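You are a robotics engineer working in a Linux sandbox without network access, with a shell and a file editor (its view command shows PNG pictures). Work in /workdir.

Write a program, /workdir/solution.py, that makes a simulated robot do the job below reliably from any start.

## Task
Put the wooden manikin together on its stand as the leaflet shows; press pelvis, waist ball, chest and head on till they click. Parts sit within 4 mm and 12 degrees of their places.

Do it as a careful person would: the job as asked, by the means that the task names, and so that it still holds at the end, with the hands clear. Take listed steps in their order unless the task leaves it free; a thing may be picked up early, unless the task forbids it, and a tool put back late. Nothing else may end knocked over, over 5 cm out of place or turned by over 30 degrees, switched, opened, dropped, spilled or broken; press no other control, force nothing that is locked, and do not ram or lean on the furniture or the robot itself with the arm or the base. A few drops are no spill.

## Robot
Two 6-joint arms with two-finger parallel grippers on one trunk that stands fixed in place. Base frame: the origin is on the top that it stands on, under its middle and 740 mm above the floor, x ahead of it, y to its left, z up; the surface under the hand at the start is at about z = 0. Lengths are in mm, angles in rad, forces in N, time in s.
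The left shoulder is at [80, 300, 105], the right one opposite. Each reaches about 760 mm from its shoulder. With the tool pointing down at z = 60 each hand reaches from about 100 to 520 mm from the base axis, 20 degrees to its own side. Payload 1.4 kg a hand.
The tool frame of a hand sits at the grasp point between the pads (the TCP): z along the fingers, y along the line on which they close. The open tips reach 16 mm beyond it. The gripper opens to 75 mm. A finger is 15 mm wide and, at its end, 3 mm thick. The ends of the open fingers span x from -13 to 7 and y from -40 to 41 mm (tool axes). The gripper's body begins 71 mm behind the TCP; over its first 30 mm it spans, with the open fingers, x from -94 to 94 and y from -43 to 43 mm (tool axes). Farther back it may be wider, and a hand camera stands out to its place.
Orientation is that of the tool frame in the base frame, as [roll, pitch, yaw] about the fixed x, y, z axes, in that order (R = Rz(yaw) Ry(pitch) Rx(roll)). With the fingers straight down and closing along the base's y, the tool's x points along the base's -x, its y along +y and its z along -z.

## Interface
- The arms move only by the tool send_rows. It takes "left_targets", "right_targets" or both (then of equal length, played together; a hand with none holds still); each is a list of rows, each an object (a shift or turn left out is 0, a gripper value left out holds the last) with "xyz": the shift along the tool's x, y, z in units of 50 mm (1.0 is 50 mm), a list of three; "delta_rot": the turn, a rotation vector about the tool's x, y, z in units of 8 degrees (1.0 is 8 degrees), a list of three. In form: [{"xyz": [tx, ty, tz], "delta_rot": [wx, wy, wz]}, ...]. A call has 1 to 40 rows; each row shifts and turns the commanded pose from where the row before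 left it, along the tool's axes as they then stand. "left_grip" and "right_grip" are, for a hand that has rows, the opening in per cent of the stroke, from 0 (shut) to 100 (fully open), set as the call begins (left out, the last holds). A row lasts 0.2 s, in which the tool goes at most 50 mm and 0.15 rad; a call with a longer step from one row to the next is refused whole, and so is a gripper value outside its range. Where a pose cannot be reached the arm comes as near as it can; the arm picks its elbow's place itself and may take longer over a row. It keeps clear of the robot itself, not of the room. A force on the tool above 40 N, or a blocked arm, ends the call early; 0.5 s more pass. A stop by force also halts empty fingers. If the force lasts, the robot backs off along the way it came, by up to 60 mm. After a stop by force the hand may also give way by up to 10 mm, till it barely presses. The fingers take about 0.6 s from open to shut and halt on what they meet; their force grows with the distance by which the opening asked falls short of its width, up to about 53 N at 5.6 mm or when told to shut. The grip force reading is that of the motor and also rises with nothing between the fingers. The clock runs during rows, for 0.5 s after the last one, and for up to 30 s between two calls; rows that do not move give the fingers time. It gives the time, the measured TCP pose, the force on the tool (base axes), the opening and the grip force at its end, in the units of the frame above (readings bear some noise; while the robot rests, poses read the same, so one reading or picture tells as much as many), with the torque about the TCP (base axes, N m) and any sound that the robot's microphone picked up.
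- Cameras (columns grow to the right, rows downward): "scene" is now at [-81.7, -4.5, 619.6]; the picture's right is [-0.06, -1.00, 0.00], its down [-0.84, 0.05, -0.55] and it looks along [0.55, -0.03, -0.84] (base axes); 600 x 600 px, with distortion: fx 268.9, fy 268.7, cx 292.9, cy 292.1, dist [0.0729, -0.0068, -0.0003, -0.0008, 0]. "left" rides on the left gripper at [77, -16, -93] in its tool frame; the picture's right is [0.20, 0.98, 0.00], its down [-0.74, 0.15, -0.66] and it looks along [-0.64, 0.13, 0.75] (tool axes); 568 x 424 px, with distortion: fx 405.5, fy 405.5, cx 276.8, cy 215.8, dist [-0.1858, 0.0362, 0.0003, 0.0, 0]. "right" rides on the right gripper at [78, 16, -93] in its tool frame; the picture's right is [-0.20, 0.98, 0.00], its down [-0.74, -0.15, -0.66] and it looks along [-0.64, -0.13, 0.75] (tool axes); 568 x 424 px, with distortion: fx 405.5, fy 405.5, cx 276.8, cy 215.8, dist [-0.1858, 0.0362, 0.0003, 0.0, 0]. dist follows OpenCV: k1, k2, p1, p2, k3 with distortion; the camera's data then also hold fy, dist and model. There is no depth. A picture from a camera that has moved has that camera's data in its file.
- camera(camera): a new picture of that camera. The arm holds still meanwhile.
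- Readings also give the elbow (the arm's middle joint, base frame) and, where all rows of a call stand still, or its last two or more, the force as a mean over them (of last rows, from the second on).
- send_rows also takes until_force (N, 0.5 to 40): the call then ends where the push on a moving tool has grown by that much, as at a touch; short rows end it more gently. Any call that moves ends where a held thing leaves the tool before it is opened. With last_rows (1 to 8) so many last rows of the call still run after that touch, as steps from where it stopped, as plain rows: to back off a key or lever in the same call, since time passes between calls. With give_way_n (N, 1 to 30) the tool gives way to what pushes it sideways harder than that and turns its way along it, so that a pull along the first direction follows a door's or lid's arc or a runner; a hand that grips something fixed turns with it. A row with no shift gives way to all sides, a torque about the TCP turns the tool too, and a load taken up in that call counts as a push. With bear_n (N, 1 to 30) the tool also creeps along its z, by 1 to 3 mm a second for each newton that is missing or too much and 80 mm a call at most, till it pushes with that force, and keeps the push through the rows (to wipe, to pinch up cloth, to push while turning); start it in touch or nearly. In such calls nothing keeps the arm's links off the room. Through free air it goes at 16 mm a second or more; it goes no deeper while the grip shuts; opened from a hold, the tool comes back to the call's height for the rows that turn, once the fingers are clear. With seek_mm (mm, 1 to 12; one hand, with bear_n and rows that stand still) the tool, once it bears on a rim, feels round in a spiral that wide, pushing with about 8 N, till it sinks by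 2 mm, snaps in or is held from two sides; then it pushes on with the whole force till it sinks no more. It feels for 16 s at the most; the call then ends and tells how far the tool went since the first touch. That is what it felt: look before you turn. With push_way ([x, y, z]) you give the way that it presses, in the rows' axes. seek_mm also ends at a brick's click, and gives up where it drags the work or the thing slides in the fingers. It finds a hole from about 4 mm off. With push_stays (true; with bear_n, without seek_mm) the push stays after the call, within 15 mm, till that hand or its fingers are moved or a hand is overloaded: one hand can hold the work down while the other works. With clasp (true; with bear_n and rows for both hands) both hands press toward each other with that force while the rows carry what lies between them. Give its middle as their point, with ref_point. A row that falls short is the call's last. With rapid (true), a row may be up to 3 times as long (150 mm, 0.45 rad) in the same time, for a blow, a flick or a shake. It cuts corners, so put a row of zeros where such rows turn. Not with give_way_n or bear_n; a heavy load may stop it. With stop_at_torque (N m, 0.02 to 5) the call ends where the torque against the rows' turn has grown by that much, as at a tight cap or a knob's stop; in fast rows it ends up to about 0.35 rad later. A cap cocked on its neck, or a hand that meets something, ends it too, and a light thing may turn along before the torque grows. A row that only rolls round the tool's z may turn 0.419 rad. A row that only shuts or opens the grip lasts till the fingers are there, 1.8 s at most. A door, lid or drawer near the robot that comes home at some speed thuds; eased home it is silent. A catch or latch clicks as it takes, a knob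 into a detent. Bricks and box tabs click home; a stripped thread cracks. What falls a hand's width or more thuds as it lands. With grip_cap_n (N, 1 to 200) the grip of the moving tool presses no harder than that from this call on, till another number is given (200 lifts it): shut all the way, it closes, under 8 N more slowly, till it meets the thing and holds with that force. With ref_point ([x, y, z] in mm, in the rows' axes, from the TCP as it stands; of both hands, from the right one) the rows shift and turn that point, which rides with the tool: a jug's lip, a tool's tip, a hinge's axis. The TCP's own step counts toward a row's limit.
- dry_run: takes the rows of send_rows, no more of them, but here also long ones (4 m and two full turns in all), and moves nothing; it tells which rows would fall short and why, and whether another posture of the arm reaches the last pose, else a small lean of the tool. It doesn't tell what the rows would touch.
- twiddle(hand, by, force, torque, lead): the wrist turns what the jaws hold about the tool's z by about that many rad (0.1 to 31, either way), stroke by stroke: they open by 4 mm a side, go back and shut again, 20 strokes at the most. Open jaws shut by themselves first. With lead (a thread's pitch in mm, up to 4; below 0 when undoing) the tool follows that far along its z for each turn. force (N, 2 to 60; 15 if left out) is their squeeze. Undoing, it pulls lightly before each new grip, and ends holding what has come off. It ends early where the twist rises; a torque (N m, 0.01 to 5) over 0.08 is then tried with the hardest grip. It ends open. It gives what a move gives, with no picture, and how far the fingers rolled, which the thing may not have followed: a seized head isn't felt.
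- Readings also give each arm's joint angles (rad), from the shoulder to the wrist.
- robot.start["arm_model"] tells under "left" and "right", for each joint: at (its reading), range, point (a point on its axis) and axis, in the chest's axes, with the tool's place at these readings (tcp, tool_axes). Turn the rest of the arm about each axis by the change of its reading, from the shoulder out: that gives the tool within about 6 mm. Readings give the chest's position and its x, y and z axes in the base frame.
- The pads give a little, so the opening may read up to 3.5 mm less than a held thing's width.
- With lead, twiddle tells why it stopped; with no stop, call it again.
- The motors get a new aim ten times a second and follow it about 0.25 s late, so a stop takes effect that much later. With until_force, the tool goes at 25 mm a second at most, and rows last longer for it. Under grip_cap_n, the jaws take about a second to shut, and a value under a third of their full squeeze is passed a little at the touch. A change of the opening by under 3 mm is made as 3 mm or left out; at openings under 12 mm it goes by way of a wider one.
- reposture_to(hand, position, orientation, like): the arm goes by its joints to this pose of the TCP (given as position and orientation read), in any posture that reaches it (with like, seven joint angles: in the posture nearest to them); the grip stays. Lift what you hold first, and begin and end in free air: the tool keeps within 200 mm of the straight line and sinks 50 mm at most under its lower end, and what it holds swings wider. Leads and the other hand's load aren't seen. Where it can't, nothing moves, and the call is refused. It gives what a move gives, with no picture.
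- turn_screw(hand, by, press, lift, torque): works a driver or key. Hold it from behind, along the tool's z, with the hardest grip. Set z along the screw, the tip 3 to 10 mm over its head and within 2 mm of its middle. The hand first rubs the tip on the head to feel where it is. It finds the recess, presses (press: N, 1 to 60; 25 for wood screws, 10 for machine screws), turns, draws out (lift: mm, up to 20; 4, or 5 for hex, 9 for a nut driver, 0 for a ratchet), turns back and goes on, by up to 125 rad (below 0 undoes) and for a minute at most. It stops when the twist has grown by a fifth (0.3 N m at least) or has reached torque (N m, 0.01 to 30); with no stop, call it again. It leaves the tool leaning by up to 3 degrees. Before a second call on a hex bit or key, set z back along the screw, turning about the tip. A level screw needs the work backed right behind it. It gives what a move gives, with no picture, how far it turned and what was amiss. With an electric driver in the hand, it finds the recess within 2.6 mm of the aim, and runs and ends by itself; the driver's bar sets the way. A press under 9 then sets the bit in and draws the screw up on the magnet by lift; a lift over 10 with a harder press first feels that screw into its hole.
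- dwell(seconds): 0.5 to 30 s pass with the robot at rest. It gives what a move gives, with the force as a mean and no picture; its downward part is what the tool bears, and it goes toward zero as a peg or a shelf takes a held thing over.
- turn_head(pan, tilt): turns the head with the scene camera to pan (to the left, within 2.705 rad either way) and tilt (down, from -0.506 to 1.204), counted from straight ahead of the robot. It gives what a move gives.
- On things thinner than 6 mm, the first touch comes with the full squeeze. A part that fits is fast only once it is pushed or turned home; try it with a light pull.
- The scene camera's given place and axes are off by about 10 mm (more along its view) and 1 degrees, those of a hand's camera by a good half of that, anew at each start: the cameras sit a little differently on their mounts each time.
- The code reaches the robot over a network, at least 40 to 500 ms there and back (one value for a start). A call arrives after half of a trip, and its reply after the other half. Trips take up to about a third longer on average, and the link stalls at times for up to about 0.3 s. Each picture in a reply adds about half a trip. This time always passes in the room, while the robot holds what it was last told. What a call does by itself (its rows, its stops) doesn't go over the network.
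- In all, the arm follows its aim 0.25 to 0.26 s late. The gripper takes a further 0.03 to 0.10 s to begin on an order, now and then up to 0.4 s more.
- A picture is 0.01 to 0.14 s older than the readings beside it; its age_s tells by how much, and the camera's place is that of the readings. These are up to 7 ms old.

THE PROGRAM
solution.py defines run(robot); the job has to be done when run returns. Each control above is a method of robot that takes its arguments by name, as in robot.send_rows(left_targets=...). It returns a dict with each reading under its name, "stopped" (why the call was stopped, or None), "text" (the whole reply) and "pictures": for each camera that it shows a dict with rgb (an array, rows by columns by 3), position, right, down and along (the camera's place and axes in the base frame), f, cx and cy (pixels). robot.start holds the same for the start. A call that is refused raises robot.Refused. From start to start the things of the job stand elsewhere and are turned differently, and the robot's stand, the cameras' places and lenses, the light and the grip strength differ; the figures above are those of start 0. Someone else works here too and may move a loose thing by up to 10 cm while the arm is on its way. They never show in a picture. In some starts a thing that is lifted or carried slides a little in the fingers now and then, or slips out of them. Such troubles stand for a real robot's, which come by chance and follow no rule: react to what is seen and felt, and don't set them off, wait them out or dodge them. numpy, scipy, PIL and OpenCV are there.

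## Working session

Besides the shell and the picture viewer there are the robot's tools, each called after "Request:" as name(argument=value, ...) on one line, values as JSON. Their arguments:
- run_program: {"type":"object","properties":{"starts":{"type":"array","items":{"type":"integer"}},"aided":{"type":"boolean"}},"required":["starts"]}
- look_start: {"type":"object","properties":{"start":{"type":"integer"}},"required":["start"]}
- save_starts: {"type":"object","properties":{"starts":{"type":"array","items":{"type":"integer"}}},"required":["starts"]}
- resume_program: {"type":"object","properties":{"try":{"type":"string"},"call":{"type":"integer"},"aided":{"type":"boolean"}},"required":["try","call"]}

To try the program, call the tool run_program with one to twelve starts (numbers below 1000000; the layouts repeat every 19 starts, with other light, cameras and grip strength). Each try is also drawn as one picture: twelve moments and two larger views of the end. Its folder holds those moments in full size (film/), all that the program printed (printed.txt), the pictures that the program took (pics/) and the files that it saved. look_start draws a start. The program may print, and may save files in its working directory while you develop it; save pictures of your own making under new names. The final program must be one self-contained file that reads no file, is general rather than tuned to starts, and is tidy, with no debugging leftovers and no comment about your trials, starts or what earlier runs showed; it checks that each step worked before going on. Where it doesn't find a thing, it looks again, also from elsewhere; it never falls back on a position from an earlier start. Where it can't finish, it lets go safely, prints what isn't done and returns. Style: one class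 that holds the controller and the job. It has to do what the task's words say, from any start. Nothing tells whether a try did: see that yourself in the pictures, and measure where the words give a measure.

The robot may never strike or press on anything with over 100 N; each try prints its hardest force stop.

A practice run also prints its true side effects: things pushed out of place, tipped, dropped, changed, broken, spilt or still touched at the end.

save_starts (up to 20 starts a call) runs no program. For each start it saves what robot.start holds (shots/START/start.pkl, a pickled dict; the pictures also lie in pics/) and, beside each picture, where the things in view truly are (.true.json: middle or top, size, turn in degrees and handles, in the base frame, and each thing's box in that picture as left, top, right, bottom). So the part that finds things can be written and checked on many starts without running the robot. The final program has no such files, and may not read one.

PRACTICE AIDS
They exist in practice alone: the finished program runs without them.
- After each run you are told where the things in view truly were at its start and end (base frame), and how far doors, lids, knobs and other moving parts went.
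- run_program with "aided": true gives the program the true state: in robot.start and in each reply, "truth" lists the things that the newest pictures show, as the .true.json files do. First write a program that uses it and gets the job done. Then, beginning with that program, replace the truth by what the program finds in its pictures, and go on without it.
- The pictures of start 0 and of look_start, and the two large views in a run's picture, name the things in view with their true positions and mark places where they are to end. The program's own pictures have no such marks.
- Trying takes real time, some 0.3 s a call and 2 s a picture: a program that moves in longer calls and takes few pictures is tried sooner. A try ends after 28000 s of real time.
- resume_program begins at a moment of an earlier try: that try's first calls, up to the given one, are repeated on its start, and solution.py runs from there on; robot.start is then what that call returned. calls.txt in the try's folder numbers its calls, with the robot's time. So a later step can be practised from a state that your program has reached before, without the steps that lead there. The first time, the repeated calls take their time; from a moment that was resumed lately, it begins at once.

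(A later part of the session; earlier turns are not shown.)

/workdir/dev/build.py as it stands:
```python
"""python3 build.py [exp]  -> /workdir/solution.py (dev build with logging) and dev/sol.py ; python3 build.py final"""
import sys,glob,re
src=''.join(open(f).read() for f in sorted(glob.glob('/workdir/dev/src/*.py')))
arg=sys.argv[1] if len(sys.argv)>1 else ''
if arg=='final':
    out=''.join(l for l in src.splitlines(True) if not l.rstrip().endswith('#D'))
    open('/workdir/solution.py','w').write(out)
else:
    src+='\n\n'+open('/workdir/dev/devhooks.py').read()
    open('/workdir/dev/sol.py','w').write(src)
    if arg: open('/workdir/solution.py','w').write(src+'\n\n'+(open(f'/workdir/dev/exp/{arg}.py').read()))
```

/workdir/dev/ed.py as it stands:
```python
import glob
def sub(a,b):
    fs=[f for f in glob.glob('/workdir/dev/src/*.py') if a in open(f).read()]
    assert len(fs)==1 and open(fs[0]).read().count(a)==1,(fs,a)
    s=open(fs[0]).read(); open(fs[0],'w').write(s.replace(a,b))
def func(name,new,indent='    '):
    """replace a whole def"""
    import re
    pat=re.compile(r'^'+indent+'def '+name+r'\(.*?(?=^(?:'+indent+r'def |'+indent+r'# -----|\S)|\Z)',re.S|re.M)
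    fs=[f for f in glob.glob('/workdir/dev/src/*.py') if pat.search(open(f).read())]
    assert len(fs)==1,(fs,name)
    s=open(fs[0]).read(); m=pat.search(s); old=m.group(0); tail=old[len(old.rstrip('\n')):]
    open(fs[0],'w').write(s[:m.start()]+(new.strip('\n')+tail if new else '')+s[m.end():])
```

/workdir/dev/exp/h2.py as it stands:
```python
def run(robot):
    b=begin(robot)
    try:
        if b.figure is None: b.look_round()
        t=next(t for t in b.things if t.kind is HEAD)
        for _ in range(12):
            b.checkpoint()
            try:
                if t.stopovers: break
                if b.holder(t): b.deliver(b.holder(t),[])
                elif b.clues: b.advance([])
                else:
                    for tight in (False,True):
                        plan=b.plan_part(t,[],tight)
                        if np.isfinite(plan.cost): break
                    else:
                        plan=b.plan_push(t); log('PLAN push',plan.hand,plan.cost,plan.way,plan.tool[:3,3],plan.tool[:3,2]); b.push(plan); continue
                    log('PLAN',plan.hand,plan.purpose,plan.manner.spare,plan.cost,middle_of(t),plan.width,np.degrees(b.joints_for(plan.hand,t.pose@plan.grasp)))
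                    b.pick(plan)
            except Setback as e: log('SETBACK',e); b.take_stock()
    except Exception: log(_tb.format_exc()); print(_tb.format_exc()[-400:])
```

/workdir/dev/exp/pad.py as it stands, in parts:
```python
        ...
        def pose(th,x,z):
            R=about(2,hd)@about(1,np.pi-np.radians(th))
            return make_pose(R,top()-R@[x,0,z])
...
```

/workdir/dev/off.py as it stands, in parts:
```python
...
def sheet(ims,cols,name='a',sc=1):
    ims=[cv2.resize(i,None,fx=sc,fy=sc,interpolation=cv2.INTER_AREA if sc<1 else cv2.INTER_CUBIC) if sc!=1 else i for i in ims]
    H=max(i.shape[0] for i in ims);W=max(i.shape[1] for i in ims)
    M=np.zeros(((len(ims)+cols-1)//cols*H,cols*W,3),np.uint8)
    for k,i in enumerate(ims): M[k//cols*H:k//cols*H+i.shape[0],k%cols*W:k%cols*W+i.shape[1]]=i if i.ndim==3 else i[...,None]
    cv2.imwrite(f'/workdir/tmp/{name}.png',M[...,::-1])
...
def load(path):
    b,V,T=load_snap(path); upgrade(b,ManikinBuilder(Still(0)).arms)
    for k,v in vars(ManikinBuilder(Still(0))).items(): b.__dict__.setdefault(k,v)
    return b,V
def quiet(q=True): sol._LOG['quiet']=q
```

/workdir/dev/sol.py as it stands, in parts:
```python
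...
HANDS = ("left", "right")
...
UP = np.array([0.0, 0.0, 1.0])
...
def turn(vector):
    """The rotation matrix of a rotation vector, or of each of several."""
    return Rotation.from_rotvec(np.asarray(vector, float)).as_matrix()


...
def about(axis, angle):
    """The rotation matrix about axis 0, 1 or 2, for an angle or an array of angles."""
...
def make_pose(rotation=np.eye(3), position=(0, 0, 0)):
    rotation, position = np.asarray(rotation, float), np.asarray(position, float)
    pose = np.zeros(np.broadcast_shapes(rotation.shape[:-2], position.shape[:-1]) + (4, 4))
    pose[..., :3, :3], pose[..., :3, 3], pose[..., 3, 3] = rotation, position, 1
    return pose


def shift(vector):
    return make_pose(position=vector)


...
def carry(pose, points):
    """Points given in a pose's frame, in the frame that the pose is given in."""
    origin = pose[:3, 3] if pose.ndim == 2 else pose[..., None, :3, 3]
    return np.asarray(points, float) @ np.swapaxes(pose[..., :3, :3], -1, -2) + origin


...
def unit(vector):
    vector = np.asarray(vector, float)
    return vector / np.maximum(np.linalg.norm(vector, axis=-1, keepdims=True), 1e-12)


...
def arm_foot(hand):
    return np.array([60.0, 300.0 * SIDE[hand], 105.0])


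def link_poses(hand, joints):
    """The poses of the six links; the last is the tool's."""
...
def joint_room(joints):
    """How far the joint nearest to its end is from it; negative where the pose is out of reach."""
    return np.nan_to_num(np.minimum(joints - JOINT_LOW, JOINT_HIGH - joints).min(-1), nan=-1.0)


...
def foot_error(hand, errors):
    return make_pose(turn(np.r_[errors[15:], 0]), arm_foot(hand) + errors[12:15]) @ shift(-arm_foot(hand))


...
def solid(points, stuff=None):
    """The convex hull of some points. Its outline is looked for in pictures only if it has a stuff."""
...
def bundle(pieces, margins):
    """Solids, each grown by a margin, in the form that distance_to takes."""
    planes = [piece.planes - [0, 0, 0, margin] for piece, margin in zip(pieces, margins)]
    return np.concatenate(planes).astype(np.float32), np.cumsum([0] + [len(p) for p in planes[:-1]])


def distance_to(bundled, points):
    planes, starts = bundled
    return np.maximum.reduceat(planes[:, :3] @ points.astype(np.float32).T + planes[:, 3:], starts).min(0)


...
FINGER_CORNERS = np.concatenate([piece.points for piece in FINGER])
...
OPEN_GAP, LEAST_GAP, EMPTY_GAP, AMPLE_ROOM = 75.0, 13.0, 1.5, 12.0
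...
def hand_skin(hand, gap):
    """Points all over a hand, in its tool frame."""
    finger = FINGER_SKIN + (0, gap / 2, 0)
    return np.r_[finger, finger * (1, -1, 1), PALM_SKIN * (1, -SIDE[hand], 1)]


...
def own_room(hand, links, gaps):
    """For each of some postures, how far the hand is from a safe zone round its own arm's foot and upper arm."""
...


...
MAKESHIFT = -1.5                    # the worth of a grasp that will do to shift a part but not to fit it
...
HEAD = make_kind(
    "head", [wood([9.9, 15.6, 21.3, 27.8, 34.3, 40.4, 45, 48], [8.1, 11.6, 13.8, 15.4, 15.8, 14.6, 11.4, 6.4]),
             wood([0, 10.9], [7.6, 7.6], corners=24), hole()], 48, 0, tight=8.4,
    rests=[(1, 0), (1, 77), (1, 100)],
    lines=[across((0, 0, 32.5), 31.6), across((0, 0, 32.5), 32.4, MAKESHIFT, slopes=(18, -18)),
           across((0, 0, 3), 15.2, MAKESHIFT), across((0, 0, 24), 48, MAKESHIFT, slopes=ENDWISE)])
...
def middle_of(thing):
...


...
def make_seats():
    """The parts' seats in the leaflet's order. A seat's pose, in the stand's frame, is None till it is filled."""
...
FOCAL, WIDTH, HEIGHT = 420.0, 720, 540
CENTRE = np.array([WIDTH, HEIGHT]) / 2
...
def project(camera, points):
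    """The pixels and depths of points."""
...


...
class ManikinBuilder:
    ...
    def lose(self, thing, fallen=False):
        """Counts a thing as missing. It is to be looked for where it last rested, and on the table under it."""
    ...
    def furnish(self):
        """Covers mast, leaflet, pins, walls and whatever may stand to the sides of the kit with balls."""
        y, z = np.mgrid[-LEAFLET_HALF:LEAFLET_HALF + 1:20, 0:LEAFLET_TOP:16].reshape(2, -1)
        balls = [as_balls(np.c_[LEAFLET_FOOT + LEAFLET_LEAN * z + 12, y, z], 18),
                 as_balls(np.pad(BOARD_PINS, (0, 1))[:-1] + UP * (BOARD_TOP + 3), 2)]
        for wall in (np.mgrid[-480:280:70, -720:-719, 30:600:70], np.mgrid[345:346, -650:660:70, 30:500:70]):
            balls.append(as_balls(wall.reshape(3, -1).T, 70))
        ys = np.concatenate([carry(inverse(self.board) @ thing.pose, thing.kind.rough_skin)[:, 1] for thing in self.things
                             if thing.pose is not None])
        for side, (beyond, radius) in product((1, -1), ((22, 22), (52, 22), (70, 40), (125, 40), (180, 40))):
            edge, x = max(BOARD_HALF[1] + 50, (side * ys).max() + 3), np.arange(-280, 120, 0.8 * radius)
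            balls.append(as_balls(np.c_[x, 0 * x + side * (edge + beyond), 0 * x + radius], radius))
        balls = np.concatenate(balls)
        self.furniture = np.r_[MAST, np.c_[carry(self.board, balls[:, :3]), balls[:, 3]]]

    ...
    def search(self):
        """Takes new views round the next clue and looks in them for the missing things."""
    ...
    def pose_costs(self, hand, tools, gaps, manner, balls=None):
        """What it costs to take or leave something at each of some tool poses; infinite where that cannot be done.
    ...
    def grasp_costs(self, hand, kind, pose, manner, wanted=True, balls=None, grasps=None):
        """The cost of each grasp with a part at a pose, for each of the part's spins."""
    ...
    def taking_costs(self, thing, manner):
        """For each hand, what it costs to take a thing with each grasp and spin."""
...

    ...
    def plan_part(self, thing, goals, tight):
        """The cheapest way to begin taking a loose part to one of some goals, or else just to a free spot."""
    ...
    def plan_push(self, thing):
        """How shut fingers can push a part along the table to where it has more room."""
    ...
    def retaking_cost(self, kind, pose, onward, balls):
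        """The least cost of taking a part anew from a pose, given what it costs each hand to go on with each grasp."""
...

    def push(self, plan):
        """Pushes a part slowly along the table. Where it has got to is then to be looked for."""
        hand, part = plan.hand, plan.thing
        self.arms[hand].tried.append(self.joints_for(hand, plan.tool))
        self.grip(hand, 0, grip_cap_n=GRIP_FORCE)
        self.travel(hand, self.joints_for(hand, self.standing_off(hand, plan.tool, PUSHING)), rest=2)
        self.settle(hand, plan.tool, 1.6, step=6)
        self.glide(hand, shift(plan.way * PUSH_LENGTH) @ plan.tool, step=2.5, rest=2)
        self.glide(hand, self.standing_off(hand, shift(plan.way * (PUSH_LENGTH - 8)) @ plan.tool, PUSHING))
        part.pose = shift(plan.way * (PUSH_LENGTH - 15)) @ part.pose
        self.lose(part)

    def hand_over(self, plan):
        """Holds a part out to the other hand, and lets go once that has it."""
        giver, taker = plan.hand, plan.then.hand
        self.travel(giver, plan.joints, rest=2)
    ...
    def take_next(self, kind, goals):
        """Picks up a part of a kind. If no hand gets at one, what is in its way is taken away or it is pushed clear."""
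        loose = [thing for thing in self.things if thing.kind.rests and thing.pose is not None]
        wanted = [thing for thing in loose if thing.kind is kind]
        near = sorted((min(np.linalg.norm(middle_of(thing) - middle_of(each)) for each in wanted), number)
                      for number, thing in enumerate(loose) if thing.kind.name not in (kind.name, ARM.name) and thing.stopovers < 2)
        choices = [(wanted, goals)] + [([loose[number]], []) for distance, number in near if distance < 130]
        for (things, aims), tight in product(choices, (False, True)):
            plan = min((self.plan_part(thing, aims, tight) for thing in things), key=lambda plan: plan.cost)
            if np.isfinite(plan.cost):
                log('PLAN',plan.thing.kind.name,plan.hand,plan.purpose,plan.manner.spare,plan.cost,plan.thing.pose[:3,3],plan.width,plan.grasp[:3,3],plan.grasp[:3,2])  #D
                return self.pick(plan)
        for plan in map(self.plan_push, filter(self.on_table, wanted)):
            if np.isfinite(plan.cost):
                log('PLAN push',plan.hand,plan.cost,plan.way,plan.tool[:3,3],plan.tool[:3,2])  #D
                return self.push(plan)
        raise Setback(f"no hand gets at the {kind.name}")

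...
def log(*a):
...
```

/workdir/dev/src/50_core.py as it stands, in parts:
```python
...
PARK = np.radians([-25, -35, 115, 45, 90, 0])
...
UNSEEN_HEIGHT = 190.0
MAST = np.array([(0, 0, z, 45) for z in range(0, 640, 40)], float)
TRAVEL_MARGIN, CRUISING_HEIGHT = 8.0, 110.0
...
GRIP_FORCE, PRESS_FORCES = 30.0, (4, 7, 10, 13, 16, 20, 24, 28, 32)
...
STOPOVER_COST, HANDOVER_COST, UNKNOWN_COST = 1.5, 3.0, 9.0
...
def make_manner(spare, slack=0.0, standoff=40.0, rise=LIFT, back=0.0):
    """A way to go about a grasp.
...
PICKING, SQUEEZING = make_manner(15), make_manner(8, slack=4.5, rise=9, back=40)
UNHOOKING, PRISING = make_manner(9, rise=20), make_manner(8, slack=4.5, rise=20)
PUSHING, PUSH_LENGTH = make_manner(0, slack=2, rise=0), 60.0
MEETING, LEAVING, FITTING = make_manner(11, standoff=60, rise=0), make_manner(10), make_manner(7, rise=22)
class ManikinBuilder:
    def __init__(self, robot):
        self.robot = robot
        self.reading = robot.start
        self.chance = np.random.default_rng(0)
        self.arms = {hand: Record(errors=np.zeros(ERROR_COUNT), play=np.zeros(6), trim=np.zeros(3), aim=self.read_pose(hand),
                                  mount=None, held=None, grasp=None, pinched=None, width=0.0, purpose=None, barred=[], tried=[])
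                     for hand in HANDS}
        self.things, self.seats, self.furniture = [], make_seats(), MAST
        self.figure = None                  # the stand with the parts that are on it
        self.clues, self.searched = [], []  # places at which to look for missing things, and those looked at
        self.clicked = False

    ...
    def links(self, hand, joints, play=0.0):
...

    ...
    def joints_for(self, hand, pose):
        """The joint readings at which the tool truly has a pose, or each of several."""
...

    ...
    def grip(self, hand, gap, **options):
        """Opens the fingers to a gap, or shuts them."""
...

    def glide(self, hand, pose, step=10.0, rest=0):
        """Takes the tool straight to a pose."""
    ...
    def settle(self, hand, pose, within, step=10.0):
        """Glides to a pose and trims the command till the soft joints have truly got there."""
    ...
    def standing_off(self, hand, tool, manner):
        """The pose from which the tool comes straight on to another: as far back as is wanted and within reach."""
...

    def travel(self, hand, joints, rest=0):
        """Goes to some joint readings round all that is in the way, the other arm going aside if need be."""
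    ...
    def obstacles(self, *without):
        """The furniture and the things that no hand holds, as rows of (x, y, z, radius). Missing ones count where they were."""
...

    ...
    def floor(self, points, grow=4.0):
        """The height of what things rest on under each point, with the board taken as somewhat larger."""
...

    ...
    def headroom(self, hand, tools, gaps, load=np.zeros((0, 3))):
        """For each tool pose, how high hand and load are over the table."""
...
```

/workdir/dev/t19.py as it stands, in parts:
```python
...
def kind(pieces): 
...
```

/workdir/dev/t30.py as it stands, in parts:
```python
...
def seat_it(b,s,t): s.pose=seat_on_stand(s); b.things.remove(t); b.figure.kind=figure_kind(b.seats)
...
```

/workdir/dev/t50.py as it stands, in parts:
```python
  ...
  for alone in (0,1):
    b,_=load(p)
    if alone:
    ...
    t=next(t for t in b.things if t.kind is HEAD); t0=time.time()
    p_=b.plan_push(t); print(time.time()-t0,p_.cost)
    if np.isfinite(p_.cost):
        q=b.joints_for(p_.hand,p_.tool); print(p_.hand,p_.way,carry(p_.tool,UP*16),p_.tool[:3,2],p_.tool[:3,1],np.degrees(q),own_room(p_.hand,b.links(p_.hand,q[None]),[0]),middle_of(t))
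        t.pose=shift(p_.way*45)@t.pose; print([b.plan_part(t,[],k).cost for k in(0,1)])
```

```bash
cd /workdir/dev; ls /workdir/runs/046_start21/film /workdir/runs/046_start21/pics | head -40; grep -E "^ *(6|7)[0-9]\b" /workdir/runs/046_start21/calls.txt | cut -c1-90 | head -24;  cat > t51.py <<'EOF'
from off import *
b,V=load('/workdir/runs/046_start21/v_search73.pkl')
b2,V2=load('/workdir/runs/046_start21/v_search90.pkl')
sheet([V[1].rgb,V[2].rgb,V[3].rgb,V2[2].rgb],2)
b,_=load('/workdir/runs/046_start21/ck_0073.pkl'); t=next(t for t in b.things if t.kind is HEAD)
for k in (0,1): b.plan_part(t,[],k)
p=b.plan_push(t); q=b.joints_for(p.hand,shift(np.outer([0,20,40,60],p.way))@p.tool); print(np.degrees(q),own_room(p.hand,b.links(p.hand,q),np.zeros(4)),p.tool)
EOF
./r t51.py
```

```text
/workdir/runs/046_start21/film:
00_104s.png
01_118s.png
02_125s.png
03_140s.png
04_150s.png
05_166s.png
06_176s.png
07_190s.png
08_201s.png
09_227s.png
10_241s.png
11_241s.png

/workdir/runs/046_start21/pics:
085_left.json
085_left.png
089_left.json
089_left.png
093_left.json
093_left.png
096_left.json
096_left.png
108_left.json
108_left.png
112_left.json
112_left.png
119_left.json
119_left.png
60 125.7 s send_rows
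61 132.1 s send_rows
62 133.4 s send_rows
63 139.9 s send_rows
64 140.0 s camera
65 145.0 s send_rows
66 150.1 s send_rows
67 150.2 s camera
68 151.6 s send_rows
69 153.1 s send_rows
70 156.6 s send_rows
71 156.6 s camera
72 165.5 s send_rows
73 165.6 s camera
74 176.5 s send_rows
75 184.4 s send_rows
76 189.5 s send_rows
77 191.9 s send_rows
78 192.9 s send_rows
79 199.1 s send_rows
[[ 42.3    2.71 135.29  75.08 105.42 100.65]
 [ 48.03   1.91 136.3   75.85 101.88 105.26]
 [ 54.02   1.43 136.91  76.44  98.1  109.97]
 [ 60.14   1.29 137.08  76.79  94.19 114.72]] [18.64  9.88  1.12  0.8 ] [[  -0.62    0.74   -0.27  134.41]
 [   0.72    0.4    -0.57 -234.88]
 [  -0.32   -0.55   -0.77   22.07]
 [   0.      0.      0.      1.  ]]
```

View /workdir/tmp/a.png

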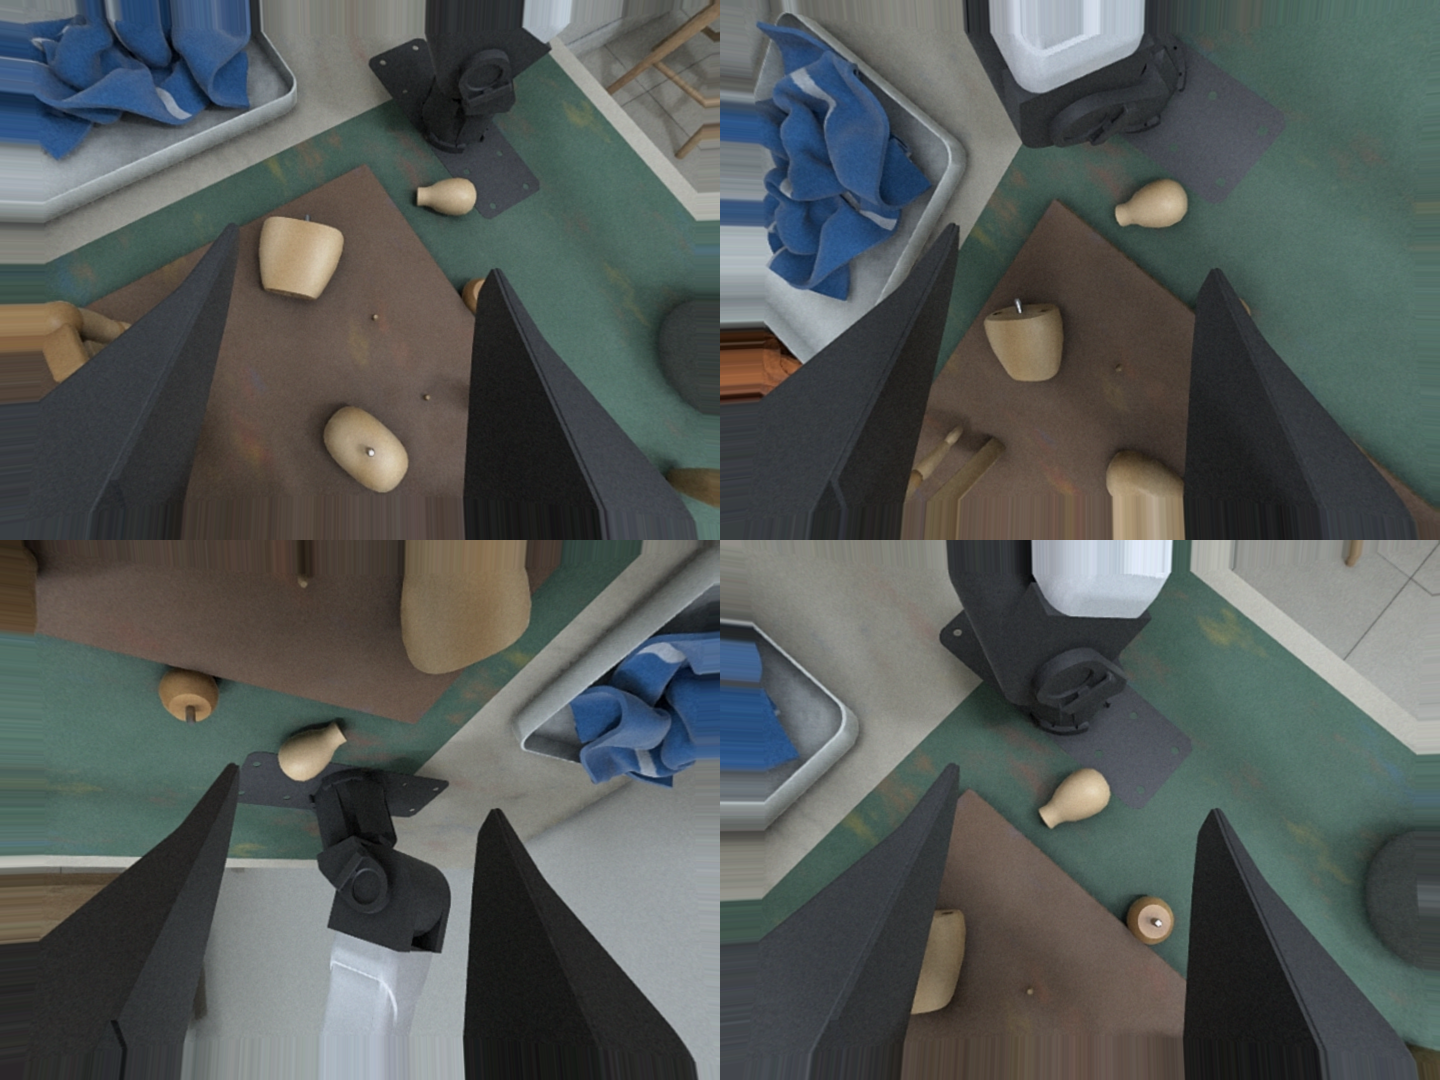

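```bash
cd /workdir/dev; cat > t52.py <<'EOF'
from off import *
import re
D=pickle.load(open(sorted(glob.glob('/workdir/runs/*_start21/dry.pkl'))[-1],'rb')); T=[]
for i,room,tool,hr,line,t in D:
    m=re.search(r'[Rr]ows? (\d+)',t)
    if m and int(m.group(1))>9: T.append(link_poses('right',line[int(m.group(1))-1])[-1])
T=np.array(T); print(len(T))
P=carry(T,hand_skin('right',40))
a=np.arange(16)*np.pi/8
for name,pts in [('cyl',[(60+35*np.cos(x),-300+35*np.sin(x),z) for x in a for z in(0,65)])]+[(f'tent {h} {hx}',[(60+35*np.cos(x),-300+35*np.sin(x),h) for x in a]+[(60+i*hx,-300+j*100,z) for i in(1,-1) for j in(1,-1) for z in (-20,4)]) for h in(20,35,50,65) for hx in (36,)]+[(f'box {h}',[(60+i*36,-300+j*100,z) for i in(1,-1) for j in(1,-1) for z in (-20,h)]) for h in (5,10,20,65)]:
    B=bundle([solid(pts)],[0]); d=np.array([distance_to(B,p).min() for p in P]); print(name,np.percentile(d,[2,10,25,50,75,90,98]).round(1))
tip=np.array([p[np.argmin(p[:,0]+0.3*p[:,2])] for p in P]); print(tip[tip[:,1].argsort()][::10].round())
b,V=load('/workdir/runs/046_start21/v_search73.pkl'); ims=[]
for v in V[1:3]:
    im=v.rgb.copy()
    for z,c in((0,(255,0,0)),(20,(0,255,0))):
        uv=project(v.pose,carry(foot_error('right',b.arms['right'].errors),[(60+i*36,-300+j*100,z) for i,j in((1,1),(1,-1),(-1,-1),(-1,1))]))[0]; cv2.polylines(im,[uv.round().astype(np.int32)],True,c)
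    ims.append(im)
sheet(ims,2); print(b.arms['right'].errors[12:15])
EOF
./r t52.py
```

```text
183
cyl [ 7.7 13.4 20.3 29.5 33.  41.2 49.4]
tent 20 36 [ 1.6  7.3 13.5 20.4 23.9 28.5 31.8]
tent 35 36 [ 1.4  7.1 12.5 19.5 23.6 27.3 30.5]
tent 50 36 [ 1.3  6.5 12.  18.  22.1 24.4 28. ]
tent 65 36 [ 1.3  6.3 11.  16.2 20.1 22.7 26.1]
box 5 [ 3.3  9.5 12.9 19.  22.8 25.5 28.2]
box 10 [ 2.1  7.2 12.  18.3 21.6 23.7 27. ]
box 20 [ 1.1  6.5 11.  16.  19.  22.1 24.3]
box 65 [-2.8 -0.8  2.6  5.8 11.6 18.2 21.1]
[[ 100. -313.   51.]
 [  97. -275.    6.]
 [ 104. -273.   10.]
 [ 108. -271.    6.]
 [ 107. -269.    4.]
 [ 105. -268.    0.]
 [ 116. -266.   10.]
 [ 118. -264.   10.]
 [  78. -213.  112.]
 [  69. -204.  108.]
 [  66. -197.  103.]
 [  65. -192.   97.]
 [  65. -185.   95.]
 [ -17. -172.   89.]
 [  59. -160.   59.]
 [  83. -152.   95.]
 [  11. -138.   74.]
 [  56. -121.   99.]
 [  37. -107.   53.]]
[ 1.7  -1.91 -3.38]
```

View /workdir/tmp/a.png

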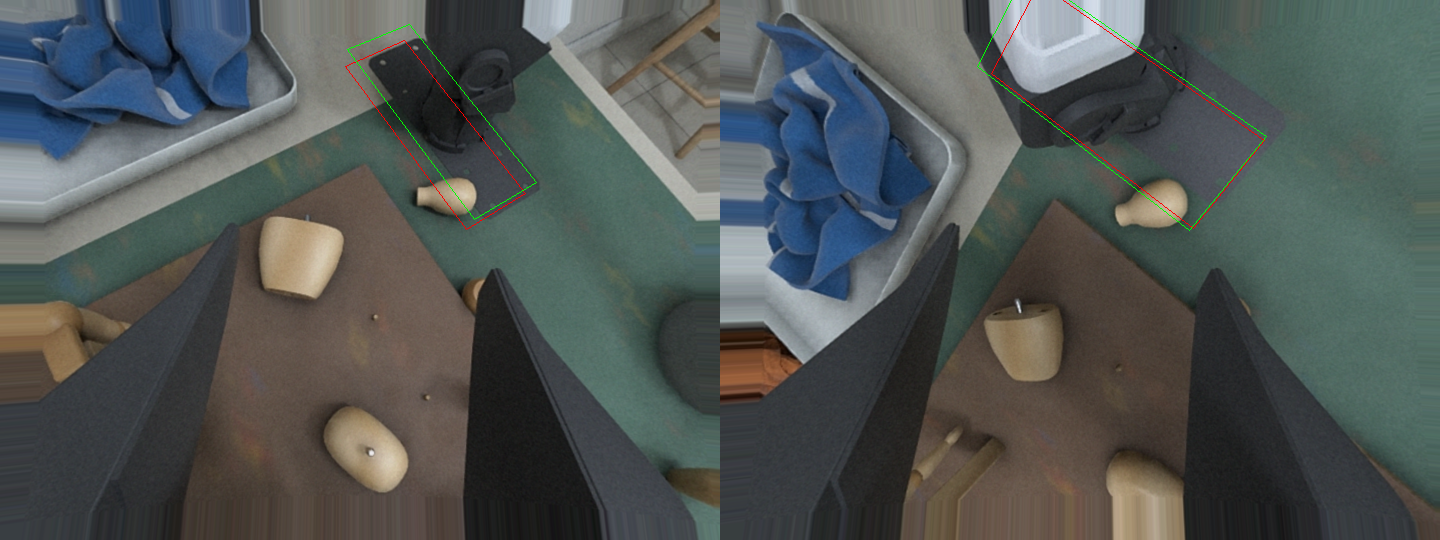

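```bash
cd /workdir/dev; cat > t53.py <<'EOF'
from off import *
b,V=load('/workdir/runs/046_start21/v_search73.pkl')
def tri(obs):
    A=0;c=0
    for v,uv in obs:
        d=unit(v.pose[:3,:3]@np.r_[(np.array(uv)-CENTRE)/FOCAL,1]); M=np.eye(3)-np.outer(d,d); A=A+M; c=c+M@v.pose[:3,3]
    return np.linalg.solve(A,c)
print(tri([(V[1],(489,221)),(V[2],(504,206)),(V[3],(248,751-540))]),tri([(V[1],(542,187)),(V[2],(567,119))]),tri([(V[1],(368,60)),(V[3],(451,781-540))]))
EOF
./r t53.py
```

```text
[  75.18 -195.84   -0.74] [   9.68 -198.74   -2.86] [  75.72 -394.43    0.04]
```

```bash
cd /workdir/dev; grep -n "MAST" src/*.py; cat > e1.py <<'EOF'
from ed import *
sub('''MAST = np.array([(0, 0, z, 45) for z in range(0, 640, 40)], float)''','''# The robot's mast and the plates that its arms stand on, as rows of (x, y, z, radius).
TRUNK = np.array([(0, 0, z, 45) for z in range(0, 640, 40)]
                 + [(x, side * y, 6, 9) for x, y, side in product(range(16, 80, 12), range(204, 400, 12), (1, -1))], float)''')
sub('make_seats(), MAST','make_seats(), TRUNK')
sub('np.r_[MAST,','np.r_[TRUNK,')
sub('Covers mast, leaflet','Covers trunk, leaflet')
func('plan_push','''    def pushing_poses(self, thing, way, count=600):
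        """Random tool poses with the fingertips behind a thing that is to be pushed some way."""
        middle, points = middle_of(thing), carry(thing.pose, thing.kind.rough_skin)
        behind, aside, height, roll = self.chance.uniform((0, -5, 4, 0), (18, 5, 12, 2 * np.pi), (count, 4)).T
        tips = middle - np.outer(behind + ((middle - points) @ way).max(), way) + np.outer(aside, np.cross(way, UP))
        tips[:, 2] = points[:, 2].min() + height
        leans = turn(self.chance.normal(0, (0.4, 0.4, 0), (count, 3)))
        return make_pose(leans @ about(2, roll) @ about(1, np.pi), tips) @ shift(UP * -FINGER_CORNERS[:, 2].max())

    def plan_push(self, thing):
        """How shut fingers can push a part along the table to where it has more room."""
        points, balls = carry(thing.pose, thing.kind.rough_skin), self.obstacles(thing)
        lengths, best = np.arange(0, 101, 10), Record(cost=np.inf)
        for way in about(2, np.arange(24) * np.pi / 12)[..., 0]:
            track = points + np.outer(lengths, way)[:, None]
            rooms = np.array([(cdist(stage, balls[:, :3]) - balls[:, 3]).min() for stage in track])
            reaches = cdist(track.mean(1)[:, :2], [arm_foot(hand)[:2] for hand in HANDS]).min(1)
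            free = ((rooms > min(rooms[0], 3) - 1) & (reaches > min(reaches[0], 130) - 1) & (track[..., 0].min(1) > 60)
                    & ((track[..., 2] - self.floor(track, -3)).min(1) > -3))
            gains = (rooms.clip(0, 40) + reaches.clip(0, 150) - lengths / 20) * np.minimum.accumulate(free)
            if gains.max() < gains[0] + 5:
                continue
            tools, stroke = self.pushing_poses(thing, way), way * (lengths[gains.argmax()] + 12)
            shut = np.zeros(len(tools))
            for hand in HANDS:
                costs = self.pose_costs(hand, tools, shut, PUSHING, self.obstacles()) - gains.max() / 5
                for share in (0.3, 0.6, 1):
                    costs += self.pose_costs(hand, shift(stroke * share) @ tools, shut, PUSHING, balls)
                if costs.min() < best.cost:
                    best = Record(cost=costs.min(), hand=hand, thing=thing, tool=tools[costs.argmin()], stroke=stroke)
        return best
''')
sub('PUSHING, PUSH_LENGTH = make_manner(0, slack=2, rise=0), 60.0','PUSHING = make_manner(0, slack=2, rise=0)')
sub('shift(plan.way * PUSH_LENGTH) @ plan.tool, step','shift(plan.stroke) @ plan.tool, step')
sub('shift(plan.way * (PUSH_LENGTH - 8))','shift(0.9 * plan.stroke)')
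sub('shift(plan.way * (PUSH_LENGTH - 15))','shift(0.8 * plan.stroke)')
sub("plan.cost,plan.way,plan.tool","plan.cost,plan.stroke,plan.tool")
EOF
python3 e1.py; sed -i 's/plan.way/plan.stroke/' exp/h2.py; sed -i 's/p_.way\*45/p_.stroke*0.8/; s/p_.way/p_.stroke/' t50.py;  python3 build.py h2; ./r t50.py
```

```text
src/50_core.py:17:MAST = np.array([(0, 0, z, 45) for z in range(0, 640, 40)], float)
src/50_core.py:55:        self.things, self.seats, self.furniture = [], make_seats(), MAST
src/60_seeing.py:242:        self.furniture = np.r_[MAST, np.c_[carry(self.board, balls[:, :3]), balls[:, 3]]]
9.202263593673706 inf
7.8949713706970215 inf
8.621387720108032 -13.426705939630143
right [-41.    71.01   0.  ] [ 139.26 -293.77   10.73] [-0.42 -0.42 -0.8 ] [ 0.67  0.45 -0.59] [ 15.76   0.24 137.95  70.7  108.44  73.59] [-0.2] [ 119.41 -268.45   12.95]
[inf, np.float64(16.10260077540568)]
7.199475526809692 -18.206573817242028
right [-41.    71.01   0.  ] [ 139.26 -293.77   10.73] [-0.42 -0.42 -0.8 ] [ 0.67  0.45 -0.59] [ 15.76   0.24 137.95  70.7  108.44  73.59] [-0.2] [ 119.41 -268.45   12.95]
[inf, np.float64(16.10260077540568)]
```

```bash
cd /workdir/dev; python3 - <<'EOF'
from ed import *
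sub('make_manner(0, slack=2, rise=0)','make_manner(0, slack=4.5, rise=0)')
sub('count=600','count=1500')
sub('(0, -5, 4, 0), (18, 5, 12, 2 * np.pi)','(0, -9, 4, 0), (18, 9, 14, 2 * np.pi)')
EOF
sed -i 's/b,_=load(p)/b,_=load(p); b.furnish()/' t50.py; python3 build.py h2; ./r t50.py
```

```text
22.444892168045044 -13.023251650136741
right [ 22.63 -22.63   0.  ] [ 101.73 -241.25    9.16] [-0.48 -0.35 -0.81] [-0.54 -0.61  0.58] [ 58.29  -0.51 138.83  71.85  78.24 -83.38] [3.59] [ 119.9  -268.12   13.6 ]
[inf, inf]
19.34862208366394 -13.023251650136741
right [ 22.63 -22.63   0.  ] [ 101.73 -241.25    9.16] [-0.48 -0.35 -0.81] [-0.54 -0.61  0.58] [ 58.29  -0.51 138.83  71.85  78.24 -83.38] [3.59] [ 119.9  -268.12   13.6 ]
[inf, inf]
23.7217755317688 -12.60544524689122
right [ 21.   -36.37   0.  ] [ 109.29 -238.61    8.53] [-0.48 -0.35 -0.81] [-0.54 -0.61  0.58] [ 56.72   1.13 137.49  71.84  79.05 -84.36] [10.44] [ 119.41 -268.45   12.95]
[inf, inf]
20.008991241455078 -17.345732277823817
right [ 21.   -36.37   0.  ] [ 105.57 -231.82    7.45] [-0.62 -0.17 -0.77] [-0.6  -0.52  0.6 ] [ 46.05   2.98 136.9   72.2   72.23 -87.16] [6.83] [ 119.41 -268.45   12.95]
[inf, inf]
```

```bash
cd /workdir/dev; cat > t54.py <<'EOF'
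from t30 import *
b,_=load('/workdir/tmp/lay_2.pkl'); b.furnish()
for s in b.seats[:-1]: seat_it(b,s,next(t for t in b.things if t.kind is s.kind))
t=next(t for t in b.things if t.kind is HEAD); P=t.pose; balls=b.obstacles(t)
for deg in (75,90,105):
    way=about(2,np.radians(deg))[:,0]; tools=b.pushing_poses(t,way); z=np.zeros(len(tools))
    for h in HANDS:
        c=[b.pose_costs(h,tools,z,PUSHING),b.pose_costs(h,tools,z,PUSHING,balls),b.pose_costs(h,tools,z,PUSHING,b.obstacles())]+[b.pose_costs(h,shift(way*s)@tools,z,PUSHING,balls) for s in (30,60,100)]
        print(deg,h,[np.isfinite(x).sum() for x in c],np.isfinite(np.sum(c,0)).sum())
for d in [(0,40),(0,60),(0,80),(0,100),(-15,60),(-25,100),(20,-40),(25,-60),(30,-80)]:
    t.pose=shift((*d,0))@P; print(d,[np.min([*b.taking_costs(t,m).values()]).round(1) for m in (PICKING,SQUEEZING)])
EOF
./r t54.py
```

```text
75 left [np.int64(95), np.int64(0), np.int64(0), np.int64(0), np.int64(2), np.int64(16)] 0
75 right [np.int64(954), np.int64(0), np.int64(0), np.int64(21), np.int64(119), np.int64(217)] 0
90 left [np.int64(94), np.int64(0), np.int64(0), np.int64(0), np.int64(1), np.int64(8)] 0
90 right [np.int64(947), np.int64(1), np.int64(1), np.int64(15), np.int64(77), np.int64(295)] 0
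105 left [np.int64(75), np.int64(0), np.int64(0), np.int64(0), np.int64(0), np.int64(5)] 0
105 right [np.int64(915), np.int64(3), np.int64(3), np.int64(11), np.int64(46), np.int64(189)] 0
(0, 40) [np.float64(11.0), np.float64(2.4)]
(0, 60) [np.float64(1.3), np.float64(1.0)]
(0, 80) [np.float64(0.1), np.float64(0.1)]
(0, 100) [np.float64(0.1), np.float64(0.1)]
(-15, 60) [np.float64(10.4), np.float64(2.3)]
(-25, 100) [np.float64(0.1), np.float64(0.1)]
(20, -40) [np.float64(inf), np.float64(inf)]
(25, -60) [np.float64(inf), np.float64(inf)]
(30, -80) [np.float64(inf), np.float64(inf)]
```

```bash
cd /workdir/dev; cat > e1.py <<'EOF'
from ed import *
sub('count=1500','count=12000')
func('plan_push','''    def plan_push(self, thing):
        """How shut fingers can push a part along the table to where a hand gets at it, or None."""
        points, balls = carry(thing.pose, thing.kind.rough_skin), self.obstacles(thing)
        lengths, offers = np.arange(0, 91, 10), []
        for way in about(2, np.arange(24) * np.pi / 12)[..., 0]:
            track = points + np.outer(lengths, way)[:, None]
            rooms = np.array([(cdist(stage, balls[:, :3]) - balls[:, 3]).min() for stage in track])
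            free = (rooms > min(rooms[0], 3) - 1) & ((track[..., 2] - self.floor(track, -3)).min(1) > -3)
            length = (lengths * np.minimum.accumulate(free & (track[..., 0].min(1) > 40))).max()
            offers.append((self.retaking_cost(thing.kind, shift(0.8 * length * way) @ thing.pose, dict.fromkeys(HANDS, 0), balls),
                           way * (length + 10)))
        for _, stroke in sorted((offer for offer in offers if offer[0] < UNKNOWN_COST), key=lambda offer: offer[0]):
            for hand in HANDS:
                tools = self.pushing_poses(thing, unit(stroke))
                costs = np.zeros(len(tools))
                for share, in_the_way in ((0, self.obstacles()), (0.2, balls), (0.5, balls), (1, balls)):
                    keep = np.isfinite(costs)
                    costs[keep] += self.pose_costs(hand, shift(stroke * share) @ tools[keep], 0 * costs[keep], PUSHING, in_the_way)
                if np.isfinite(costs.min()):
                    return Record(hand=hand, thing=thing, tool=tools[costs.argmin()], stroke=stroke)
        return None
''')
sub('''        for plan in map(self.plan_push, filter(self.on_table, wanted)):
            if np.isfinite(plan.cost):
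                log('PLAN push',plan.hand,plan.cost,plan.stroke,plan.tool[:3,3],plan.tool[:3,2])  #D''','''        for plan in map(self.plan_push, filter(self.on_table, wanted)):
            if plan:
                log('PLAN push',plan.hand,plan.stroke,plan.tool[:3,3],plan.tool[:3,2])  #D''')
EOF
python3 e1.py; sed -i 's/plan.hand,plan.cost,plan.stroke/plan.hand,plan.stroke/' exp/h2.py; sed -i 's/,p_.cost)/)/; s/if np.isfinite(p_.cost)/if p_/' t50.py;  python3 build.py h2; ./r t50.py
```

```text
4.668506860733032
13.402700424194336
7.483872413635254
4.813103914260864
```

```bash
cd /workdir/dev; cat > t54.py <<'EOF'
from t30 import *
b,_=load('/workdir/tmp/lay_2.pkl'); b.furnish()
for s in b.seats[:-1]: seat_it(b,s,next(t for t in b.things if t.kind is s.kind))
t=next(t for t in b.things if t.kind is HEAD); P=t.pose; balls=b.obstacles(t); h='right'
for deg in (90,105):
    way=about(2,np.radians(deg))[:,0]; tools=b.pushing_poses(t,way); z=np.zeros(len(tools))
    print(b.retaking_cost(t.kind,shift(72*way)@P,dict.fromkeys(HANDS,0),balls))
    ok=np.nonzero(np.isfinite(b.pose_costs(h,tools,z,PUSHING,b.obstacles())))[0]; print(len(ok))
    for k in ok[:8]:
        T=shift(np.outer([0,20,50,100],way))@tools[k]; q=b.joints_for(h,T)
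        print(carry(tools[k],UP*16).round(),tools[k,:3,2],joint_room(q),own_room(h,b.links(h,q),np.zeros(4)).round(),b.headroom(h,T,np.zeros(4)).round(),np.degrees(q[0]).round())
EOF
./r t54.py
```

```text
1.2467749754371682
2
[ 127. -293.    4.] [-0.46 -0.44 -0.77] [ 0.25  0.19  0.07 -0.08] [-2.  2.  3. 20.] [0. 0. 0. 0.] [ 18.  -3. 142.  74. 108. 102.]
[ 129. -308.   11.] [-0.29 -0.78 -0.56] [0.27 0.23 0.18 0.09] [-3. -4. -4. 34.] [0. 0. 0. 0.] [ 37.  18. 137.  73. 118.  66.]
9.64989738942045
43
[ 138. -306.    9.] [-0.35 -0.38 -0.86] [0.41 0.39 0.36 0.34] [-1. -4. -9. 16.] [7. 7. 7. 7.] [ 15.  -2. 140.  65. 108.  38.]
[ 138. -307.   12.] [-0.39 -0.42 -0.82] [0.39 0.37 0.35 0.32] [  0.  -1. -12.  17.] [7. 7. 7. 7.] [ 19.   5. 138.  66. 107.  27.]
[ 132. -292.    8.] [-0.52 -0.04 -0.85] [0.32 0.33 0.36 0.42] [ 1. -1. -6. -5.] [7. 7. 7. 7.] [ 21.  -3. 141.  70.  83. -75.]
[ 133. -293.    6.] [-0.31 -0.54 -0.78] [0.38 0.35 0.33 0.28] [ 2. -8.  1. 36.] [3. 3. 3. 3.] [ 29.   5. 139.  66. 110.  46.]
[ 134. -301.   10.] [-0.58 -0.12 -0.8 ] [0.29 0.3  0.31 0.35] [ 3. -1. -6. 12.] [8. 8. 8. 8.] [ 21.   3. 139.  71.  86. -76.]
[ 134. -302.    5.] [-0.57 -0.17 -0.81] [0.36 0.36 0.37 0.39] [ 3. -7. -7. -9.] [2. 2. 2. 2.] [ 22.   6. 138.  68.  88. -57.]
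[ 131. -291.   12.] [-0.63 -0.51 -0.59] [0.03 0.08 0.1  0.07] [ 0. -5.  8. 27.] [8. 8. 8. 8.] [  41.   13.  136.   81.   90. -116.]
[ 132. -302.    7.] [-0.51 -0.38 -0.77] [0.26 0.24 0.2  0.  ] [ 3.  0. -3.  4.] [3. 3. 3. 3.] [ 10.  -1. 140.  73. 108.  94.]
```

```bash
cd /workdir/dev; cat > e1.py <<'EOF'
from ed import *
func('pushing_poses','''    def pushing_poses(self, hand, thing, stroke, count=12000):
        """Random tool poses with the fingertips behind a thing, at each stage of a stroke. The tool turns with the arm."""
        middle, points, way = middle_of(thing), carry(thing.pose, thing.kind.rough_skin), unit(stroke)
        behind, aside, height, roll = self.chance.uniform((0, -9, 4, 0), (18, 9, 14, 2 * np.pi), (count, 4)).T
        tips = middle - np.outer(behind + ((middle - points) @ way).max(), way) + np.outer(aside, np.cross(way, UP))
        tips[:, 2] = points[:, 2].min() + height
        tips = tips + np.outer([0, 0.2, 0.5, 1], stroke)[:, None]
        x, y, _ = np.moveaxis(tips - arm_foot(hand), -1, 0)
        leans = about(2, np.arctan2(y, x)) @ turn(self.chance.normal(0, (0.4, 0.4, 0), (count, 3)))
        return make_pose(leans @ about(2, roll) @ about(1, np.pi), tips) @ shift(UP * -FINGER_CORNERS[:, 2].max())
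''')
sub('''                tools = self.pushing_poses(thing, unit(stroke))
                costs = np.zeros(len(tools))
                for share, in_the_way in ((0, self.obstacles()), (0.2, balls), (0.5, balls), (1, balls)):
                    keep = np.isfinite(costs)
                    costs[keep] += self.pose_costs(hand, shift(stroke * share) @ tools[keep], 0 * costs[keep], PUSHING, in_the_way)
                if np.isfinite(costs.min()):
                    return Record(hand=hand, thing=thing, tool=tools[costs.argmin()], stroke=stroke)''','''                stages = self.pushing_poses(hand, thing, stroke)
                costs = np.zeros(stages.shape[1])
                for tools, in_the_way in zip(stages, (self.obstacles(), balls, balls, balls)):
                    keep = np.isfinite(costs)
                    costs[keep] += self.pose_costs(hand, tools[keep], np.zeros(keep.sum()), PUSHING, in_the_way)
                if np.isfinite(costs.min()):
                    log('push options',np.isfinite(costs).sum(),costs.min())  #D
                    return Record(hand=hand, thing=thing, tools=stages[:, costs.argmin()], stroke=stroke)''')
func('push','''    def push(self, plan):
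        """Pushes a part slowly along the table. Where it has got to is then to be looked for."""
        hand, part, (start, *stages) = plan.hand, plan.thing, plan.tools
        self.arms[hand].tried.append(self.joints_for(hand, start))
        self.grip(hand, 0, grip_cap_n=GRIP_FORCE)
        self.travel(hand, self.joints_for(hand, self.standing_off(hand, start, PUSHING)), rest=2)
        self.settle(hand, start, 1.6, step=6)
        part.pose = shift(0.7 * plan.stroke) @ part.pose
        self.lose(part)
        for tool in stages:
            self.glide(hand, tool, step=3)
        self.glide(hand, self.standing_off(hand, shift(-5 * unit(plan.stroke)) @ stages[-1], PUSHING))
        self.travel(hand, PARK)
        self.grip(hand, OPEN_GAP)
''')
sub("plan.stroke,plan.tool[:3,3],plan.tool[:3,2])","plan.stroke,carry(plan.tools[0],UP*16),plan.tools[0,:3,2])")
EOF
python3 e1.py; sed -i 's/plan.tool\[:3,3\],plan.tool\[:3,2\]/carry(plan.tools[0],UP*16),plan.tools[0,:3,2]/' exp/h2.py; sed -i 's/p_.tool\b/p_.tools[0]/g' t50.py;  python3 build.py h2; ./r t50.py
```

```text
4.196639060974121
7.98561692237854
right [  0. 100.   0.] [ 126.2  -293.91    6.43] [-0.56 -0.26 -0.79] [-0.83  0.09  0.56] [ 31.13   5.96 139.39  68.63  87.56 -61.45] [-1.59] [ 119.9  -268.12   13.6 ]
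[np.float64(12.870684504243435), np.float64(12.4093810247715)]
4.1832435131073
7.541500091552734
```

```bash
cd /workdir/dev; cat > e1.py <<'EOF'
from ed import *
sub('''            offers.append((self.retaking_cost(thing.kind, shift(0.8 * length * way) @ thing.pose, dict.fromkeys(HANDS, 0), balls),
                           way * (length + 10)))
        for _, stroke in sorted((offer for offer in offers if offer[0] < UNKNOWN_COST), key=lambda offer: offer[0]):
            for hand in HANDS:
                stages = self.pushing_poses(hand, thing, stroke)
                costs = np.zeros(stages.shape[1])
                for tools, in_the_way in zip(stages, (self.obstacles(), balls, balls, balls)):
                    keep = np.isfinite(costs)
                    costs[keep] += self.pose_costs(hand, tools[keep], np.zeros(keep.sum()), PUSHING, in_the_way)
                if np.isfinite(costs.min()):
                    log('push options',np.isfinite(costs).sum(),costs.min())  #D
                    return Record(hand=hand, thing=thing, tools=stages[:, costs.argmin()], stroke=stroke)''','''            pose = shift(0.8 * length * way) @ thing.pose
            cost = min(self.grasp_costs(hand, kind, pose, SQUEEZING, kind.grasps.worth >= MAKESHIFT, balls).min() for hand in HANDS)
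            if length and np.isfinite(cost):
                offers.append((cost, way * (length + 10)))
        for (_, stroke), hand in product(sorted(offers, key=lambda offer: offer[0]), HANDS):
            stages = self.pushing_poses(hand, thing, stroke)
            costs = np.zeros(stages.shape[1])
            for tools, in_the_way in zip(stages, (self.obstacles(), balls, balls, balls)):
                keep = np.isfinite(costs)
                costs[keep] += self.pose_costs(hand, tools[keep], np.zeros(keep.sum()), PUSHING, in_the_way)
            if np.isfinite(costs.min()):
                log('push options',np.isfinite(costs).sum(),costs.min())  #D
                return Record(hand=hand, thing=thing, tools=stages[:, costs.argmin()], stroke=stroke)''')
sub('''        points, balls = carry(thing.pose, thing.kind.rough_skin), self.obstacles(thing)
        lengths, offers''','''        kind, points, balls = thing.kind, carry(thing.pose, thing.kind.rough_skin), self.obstacles(thing)
        lengths, offers''')
sub('for way in about(2, np.arange(24) * np.pi / 12)[..., 0]:','for way in about(2, np.arange(36) * np.pi / 18)[..., 0]:')
sub('count=12000','count=30000')
EOF
python3 e1.py; python3 build.py h2; cat > t50.py <<'EOF'
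from t30 import *
quiet(False)
for p in ['/workdir/tmp/lay_2.pkl','/workdir/runs/044_start21/ck_0056.pkl','/workdir/runs/044_start2/ck_0056.pkl']:
  for alone in (1,2):
    b,_=load(p); b.furnish(); b.chance=np.random.default_rng(alone)
    for s in b.seats[:-1]: seat_it(b,s,next(t for t in b.things if t.kind is s.kind))
    t=next(t for t in b.things if t.kind is HEAD); t0=time.time()
    p_=b.plan_push(t); print(time.time()-t0)
    if p_:
        q=b.joints_for(p_.hand,p_.tools); print(p_.hand,p_.stroke,carry(p_.tools[0],UP*16),p_.tools[0,:3,2],np.degrees(q[0]).round(),own_room(p_.hand,b.links(p_.hand,q),np.zeros(4)),middle_of(t))
EOF
./r t50.py
```

```text
push options 9 6.07
16.035916090011597
right [  0. 100.   0.] [ 128.63 -294.5     9.01] [-0.55 -0.01 -0.83] [ 18.  -2. 141.  70.  82. -76.] [ 0.21  4.6  13.34 34.53] [ 119.9  -268.12   13.6 ]
push options 1 9.63
16.620225191116333
right [  0. 100.   0.] [ 127.11 -293.9     7.38] [-0.29 -0.54 -0.79] [ 32.   4. 140.  66. 109.  42.] [-1.87  1.43  3.09 15.94] [ 119.9  -268.12   13.6 ]
push options 7 6.45
19.82288670539856
right [  0. 100.   0.] [ 127.95 -297.35    5.93] [-0.55 -0.24 -0.8 ] [ 29.   5. 140.  68.  88. -60.] [ 0.46  3.92 12.55 33.77] [ 119.41 -268.45   12.95]
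push options 1 10.02
18.296651601791382
right [  0. 100.   0.] [ 126.63 -294.33    6.75] [-0.29 -0.54 -0.79] [ 31.   4. 140.  66. 109.  42.] [-2.17  2.05  3.66 14.88] [ 119.41 -268.45   12.95]
push options 8 6.41
25.833240032196045
right [  0. 100.   0.] [ 128.65 -294.68    8.9 ] [-0.55 -0.01 -0.83] [ 18.  -2. 141.  70.  82. -76.] [ 0.51  4.06 12.78 34.04] [ 119.92 -268.27   13.45]
push options 1 9.45
22.409480810165405
right [  0. 100.   0.] [ 127.14 -294.09    7.26] [-0.29 -0.54 -0.79] [ 32.   4. 140.  66. 109.  42.] [-1.73  1.82  3.46 15.4 ] [ 119.92 -268.27   13.45]
```

```bash
cd /workdir/dev; sed -i 's/        t=next(t for t in b.things if t.kind is HEAD)/        t=next(t for t in b.things if t.kind is HEAD); b.furnish()/' exp/h2.py; sed -i 's/plan=b.plan_push(t);/plan=b.plan_push(t) or b.plan_push(t) or b.plan_push(t);/' exp/h2.py; python3 build.py h2
```

```text
(no output)
```

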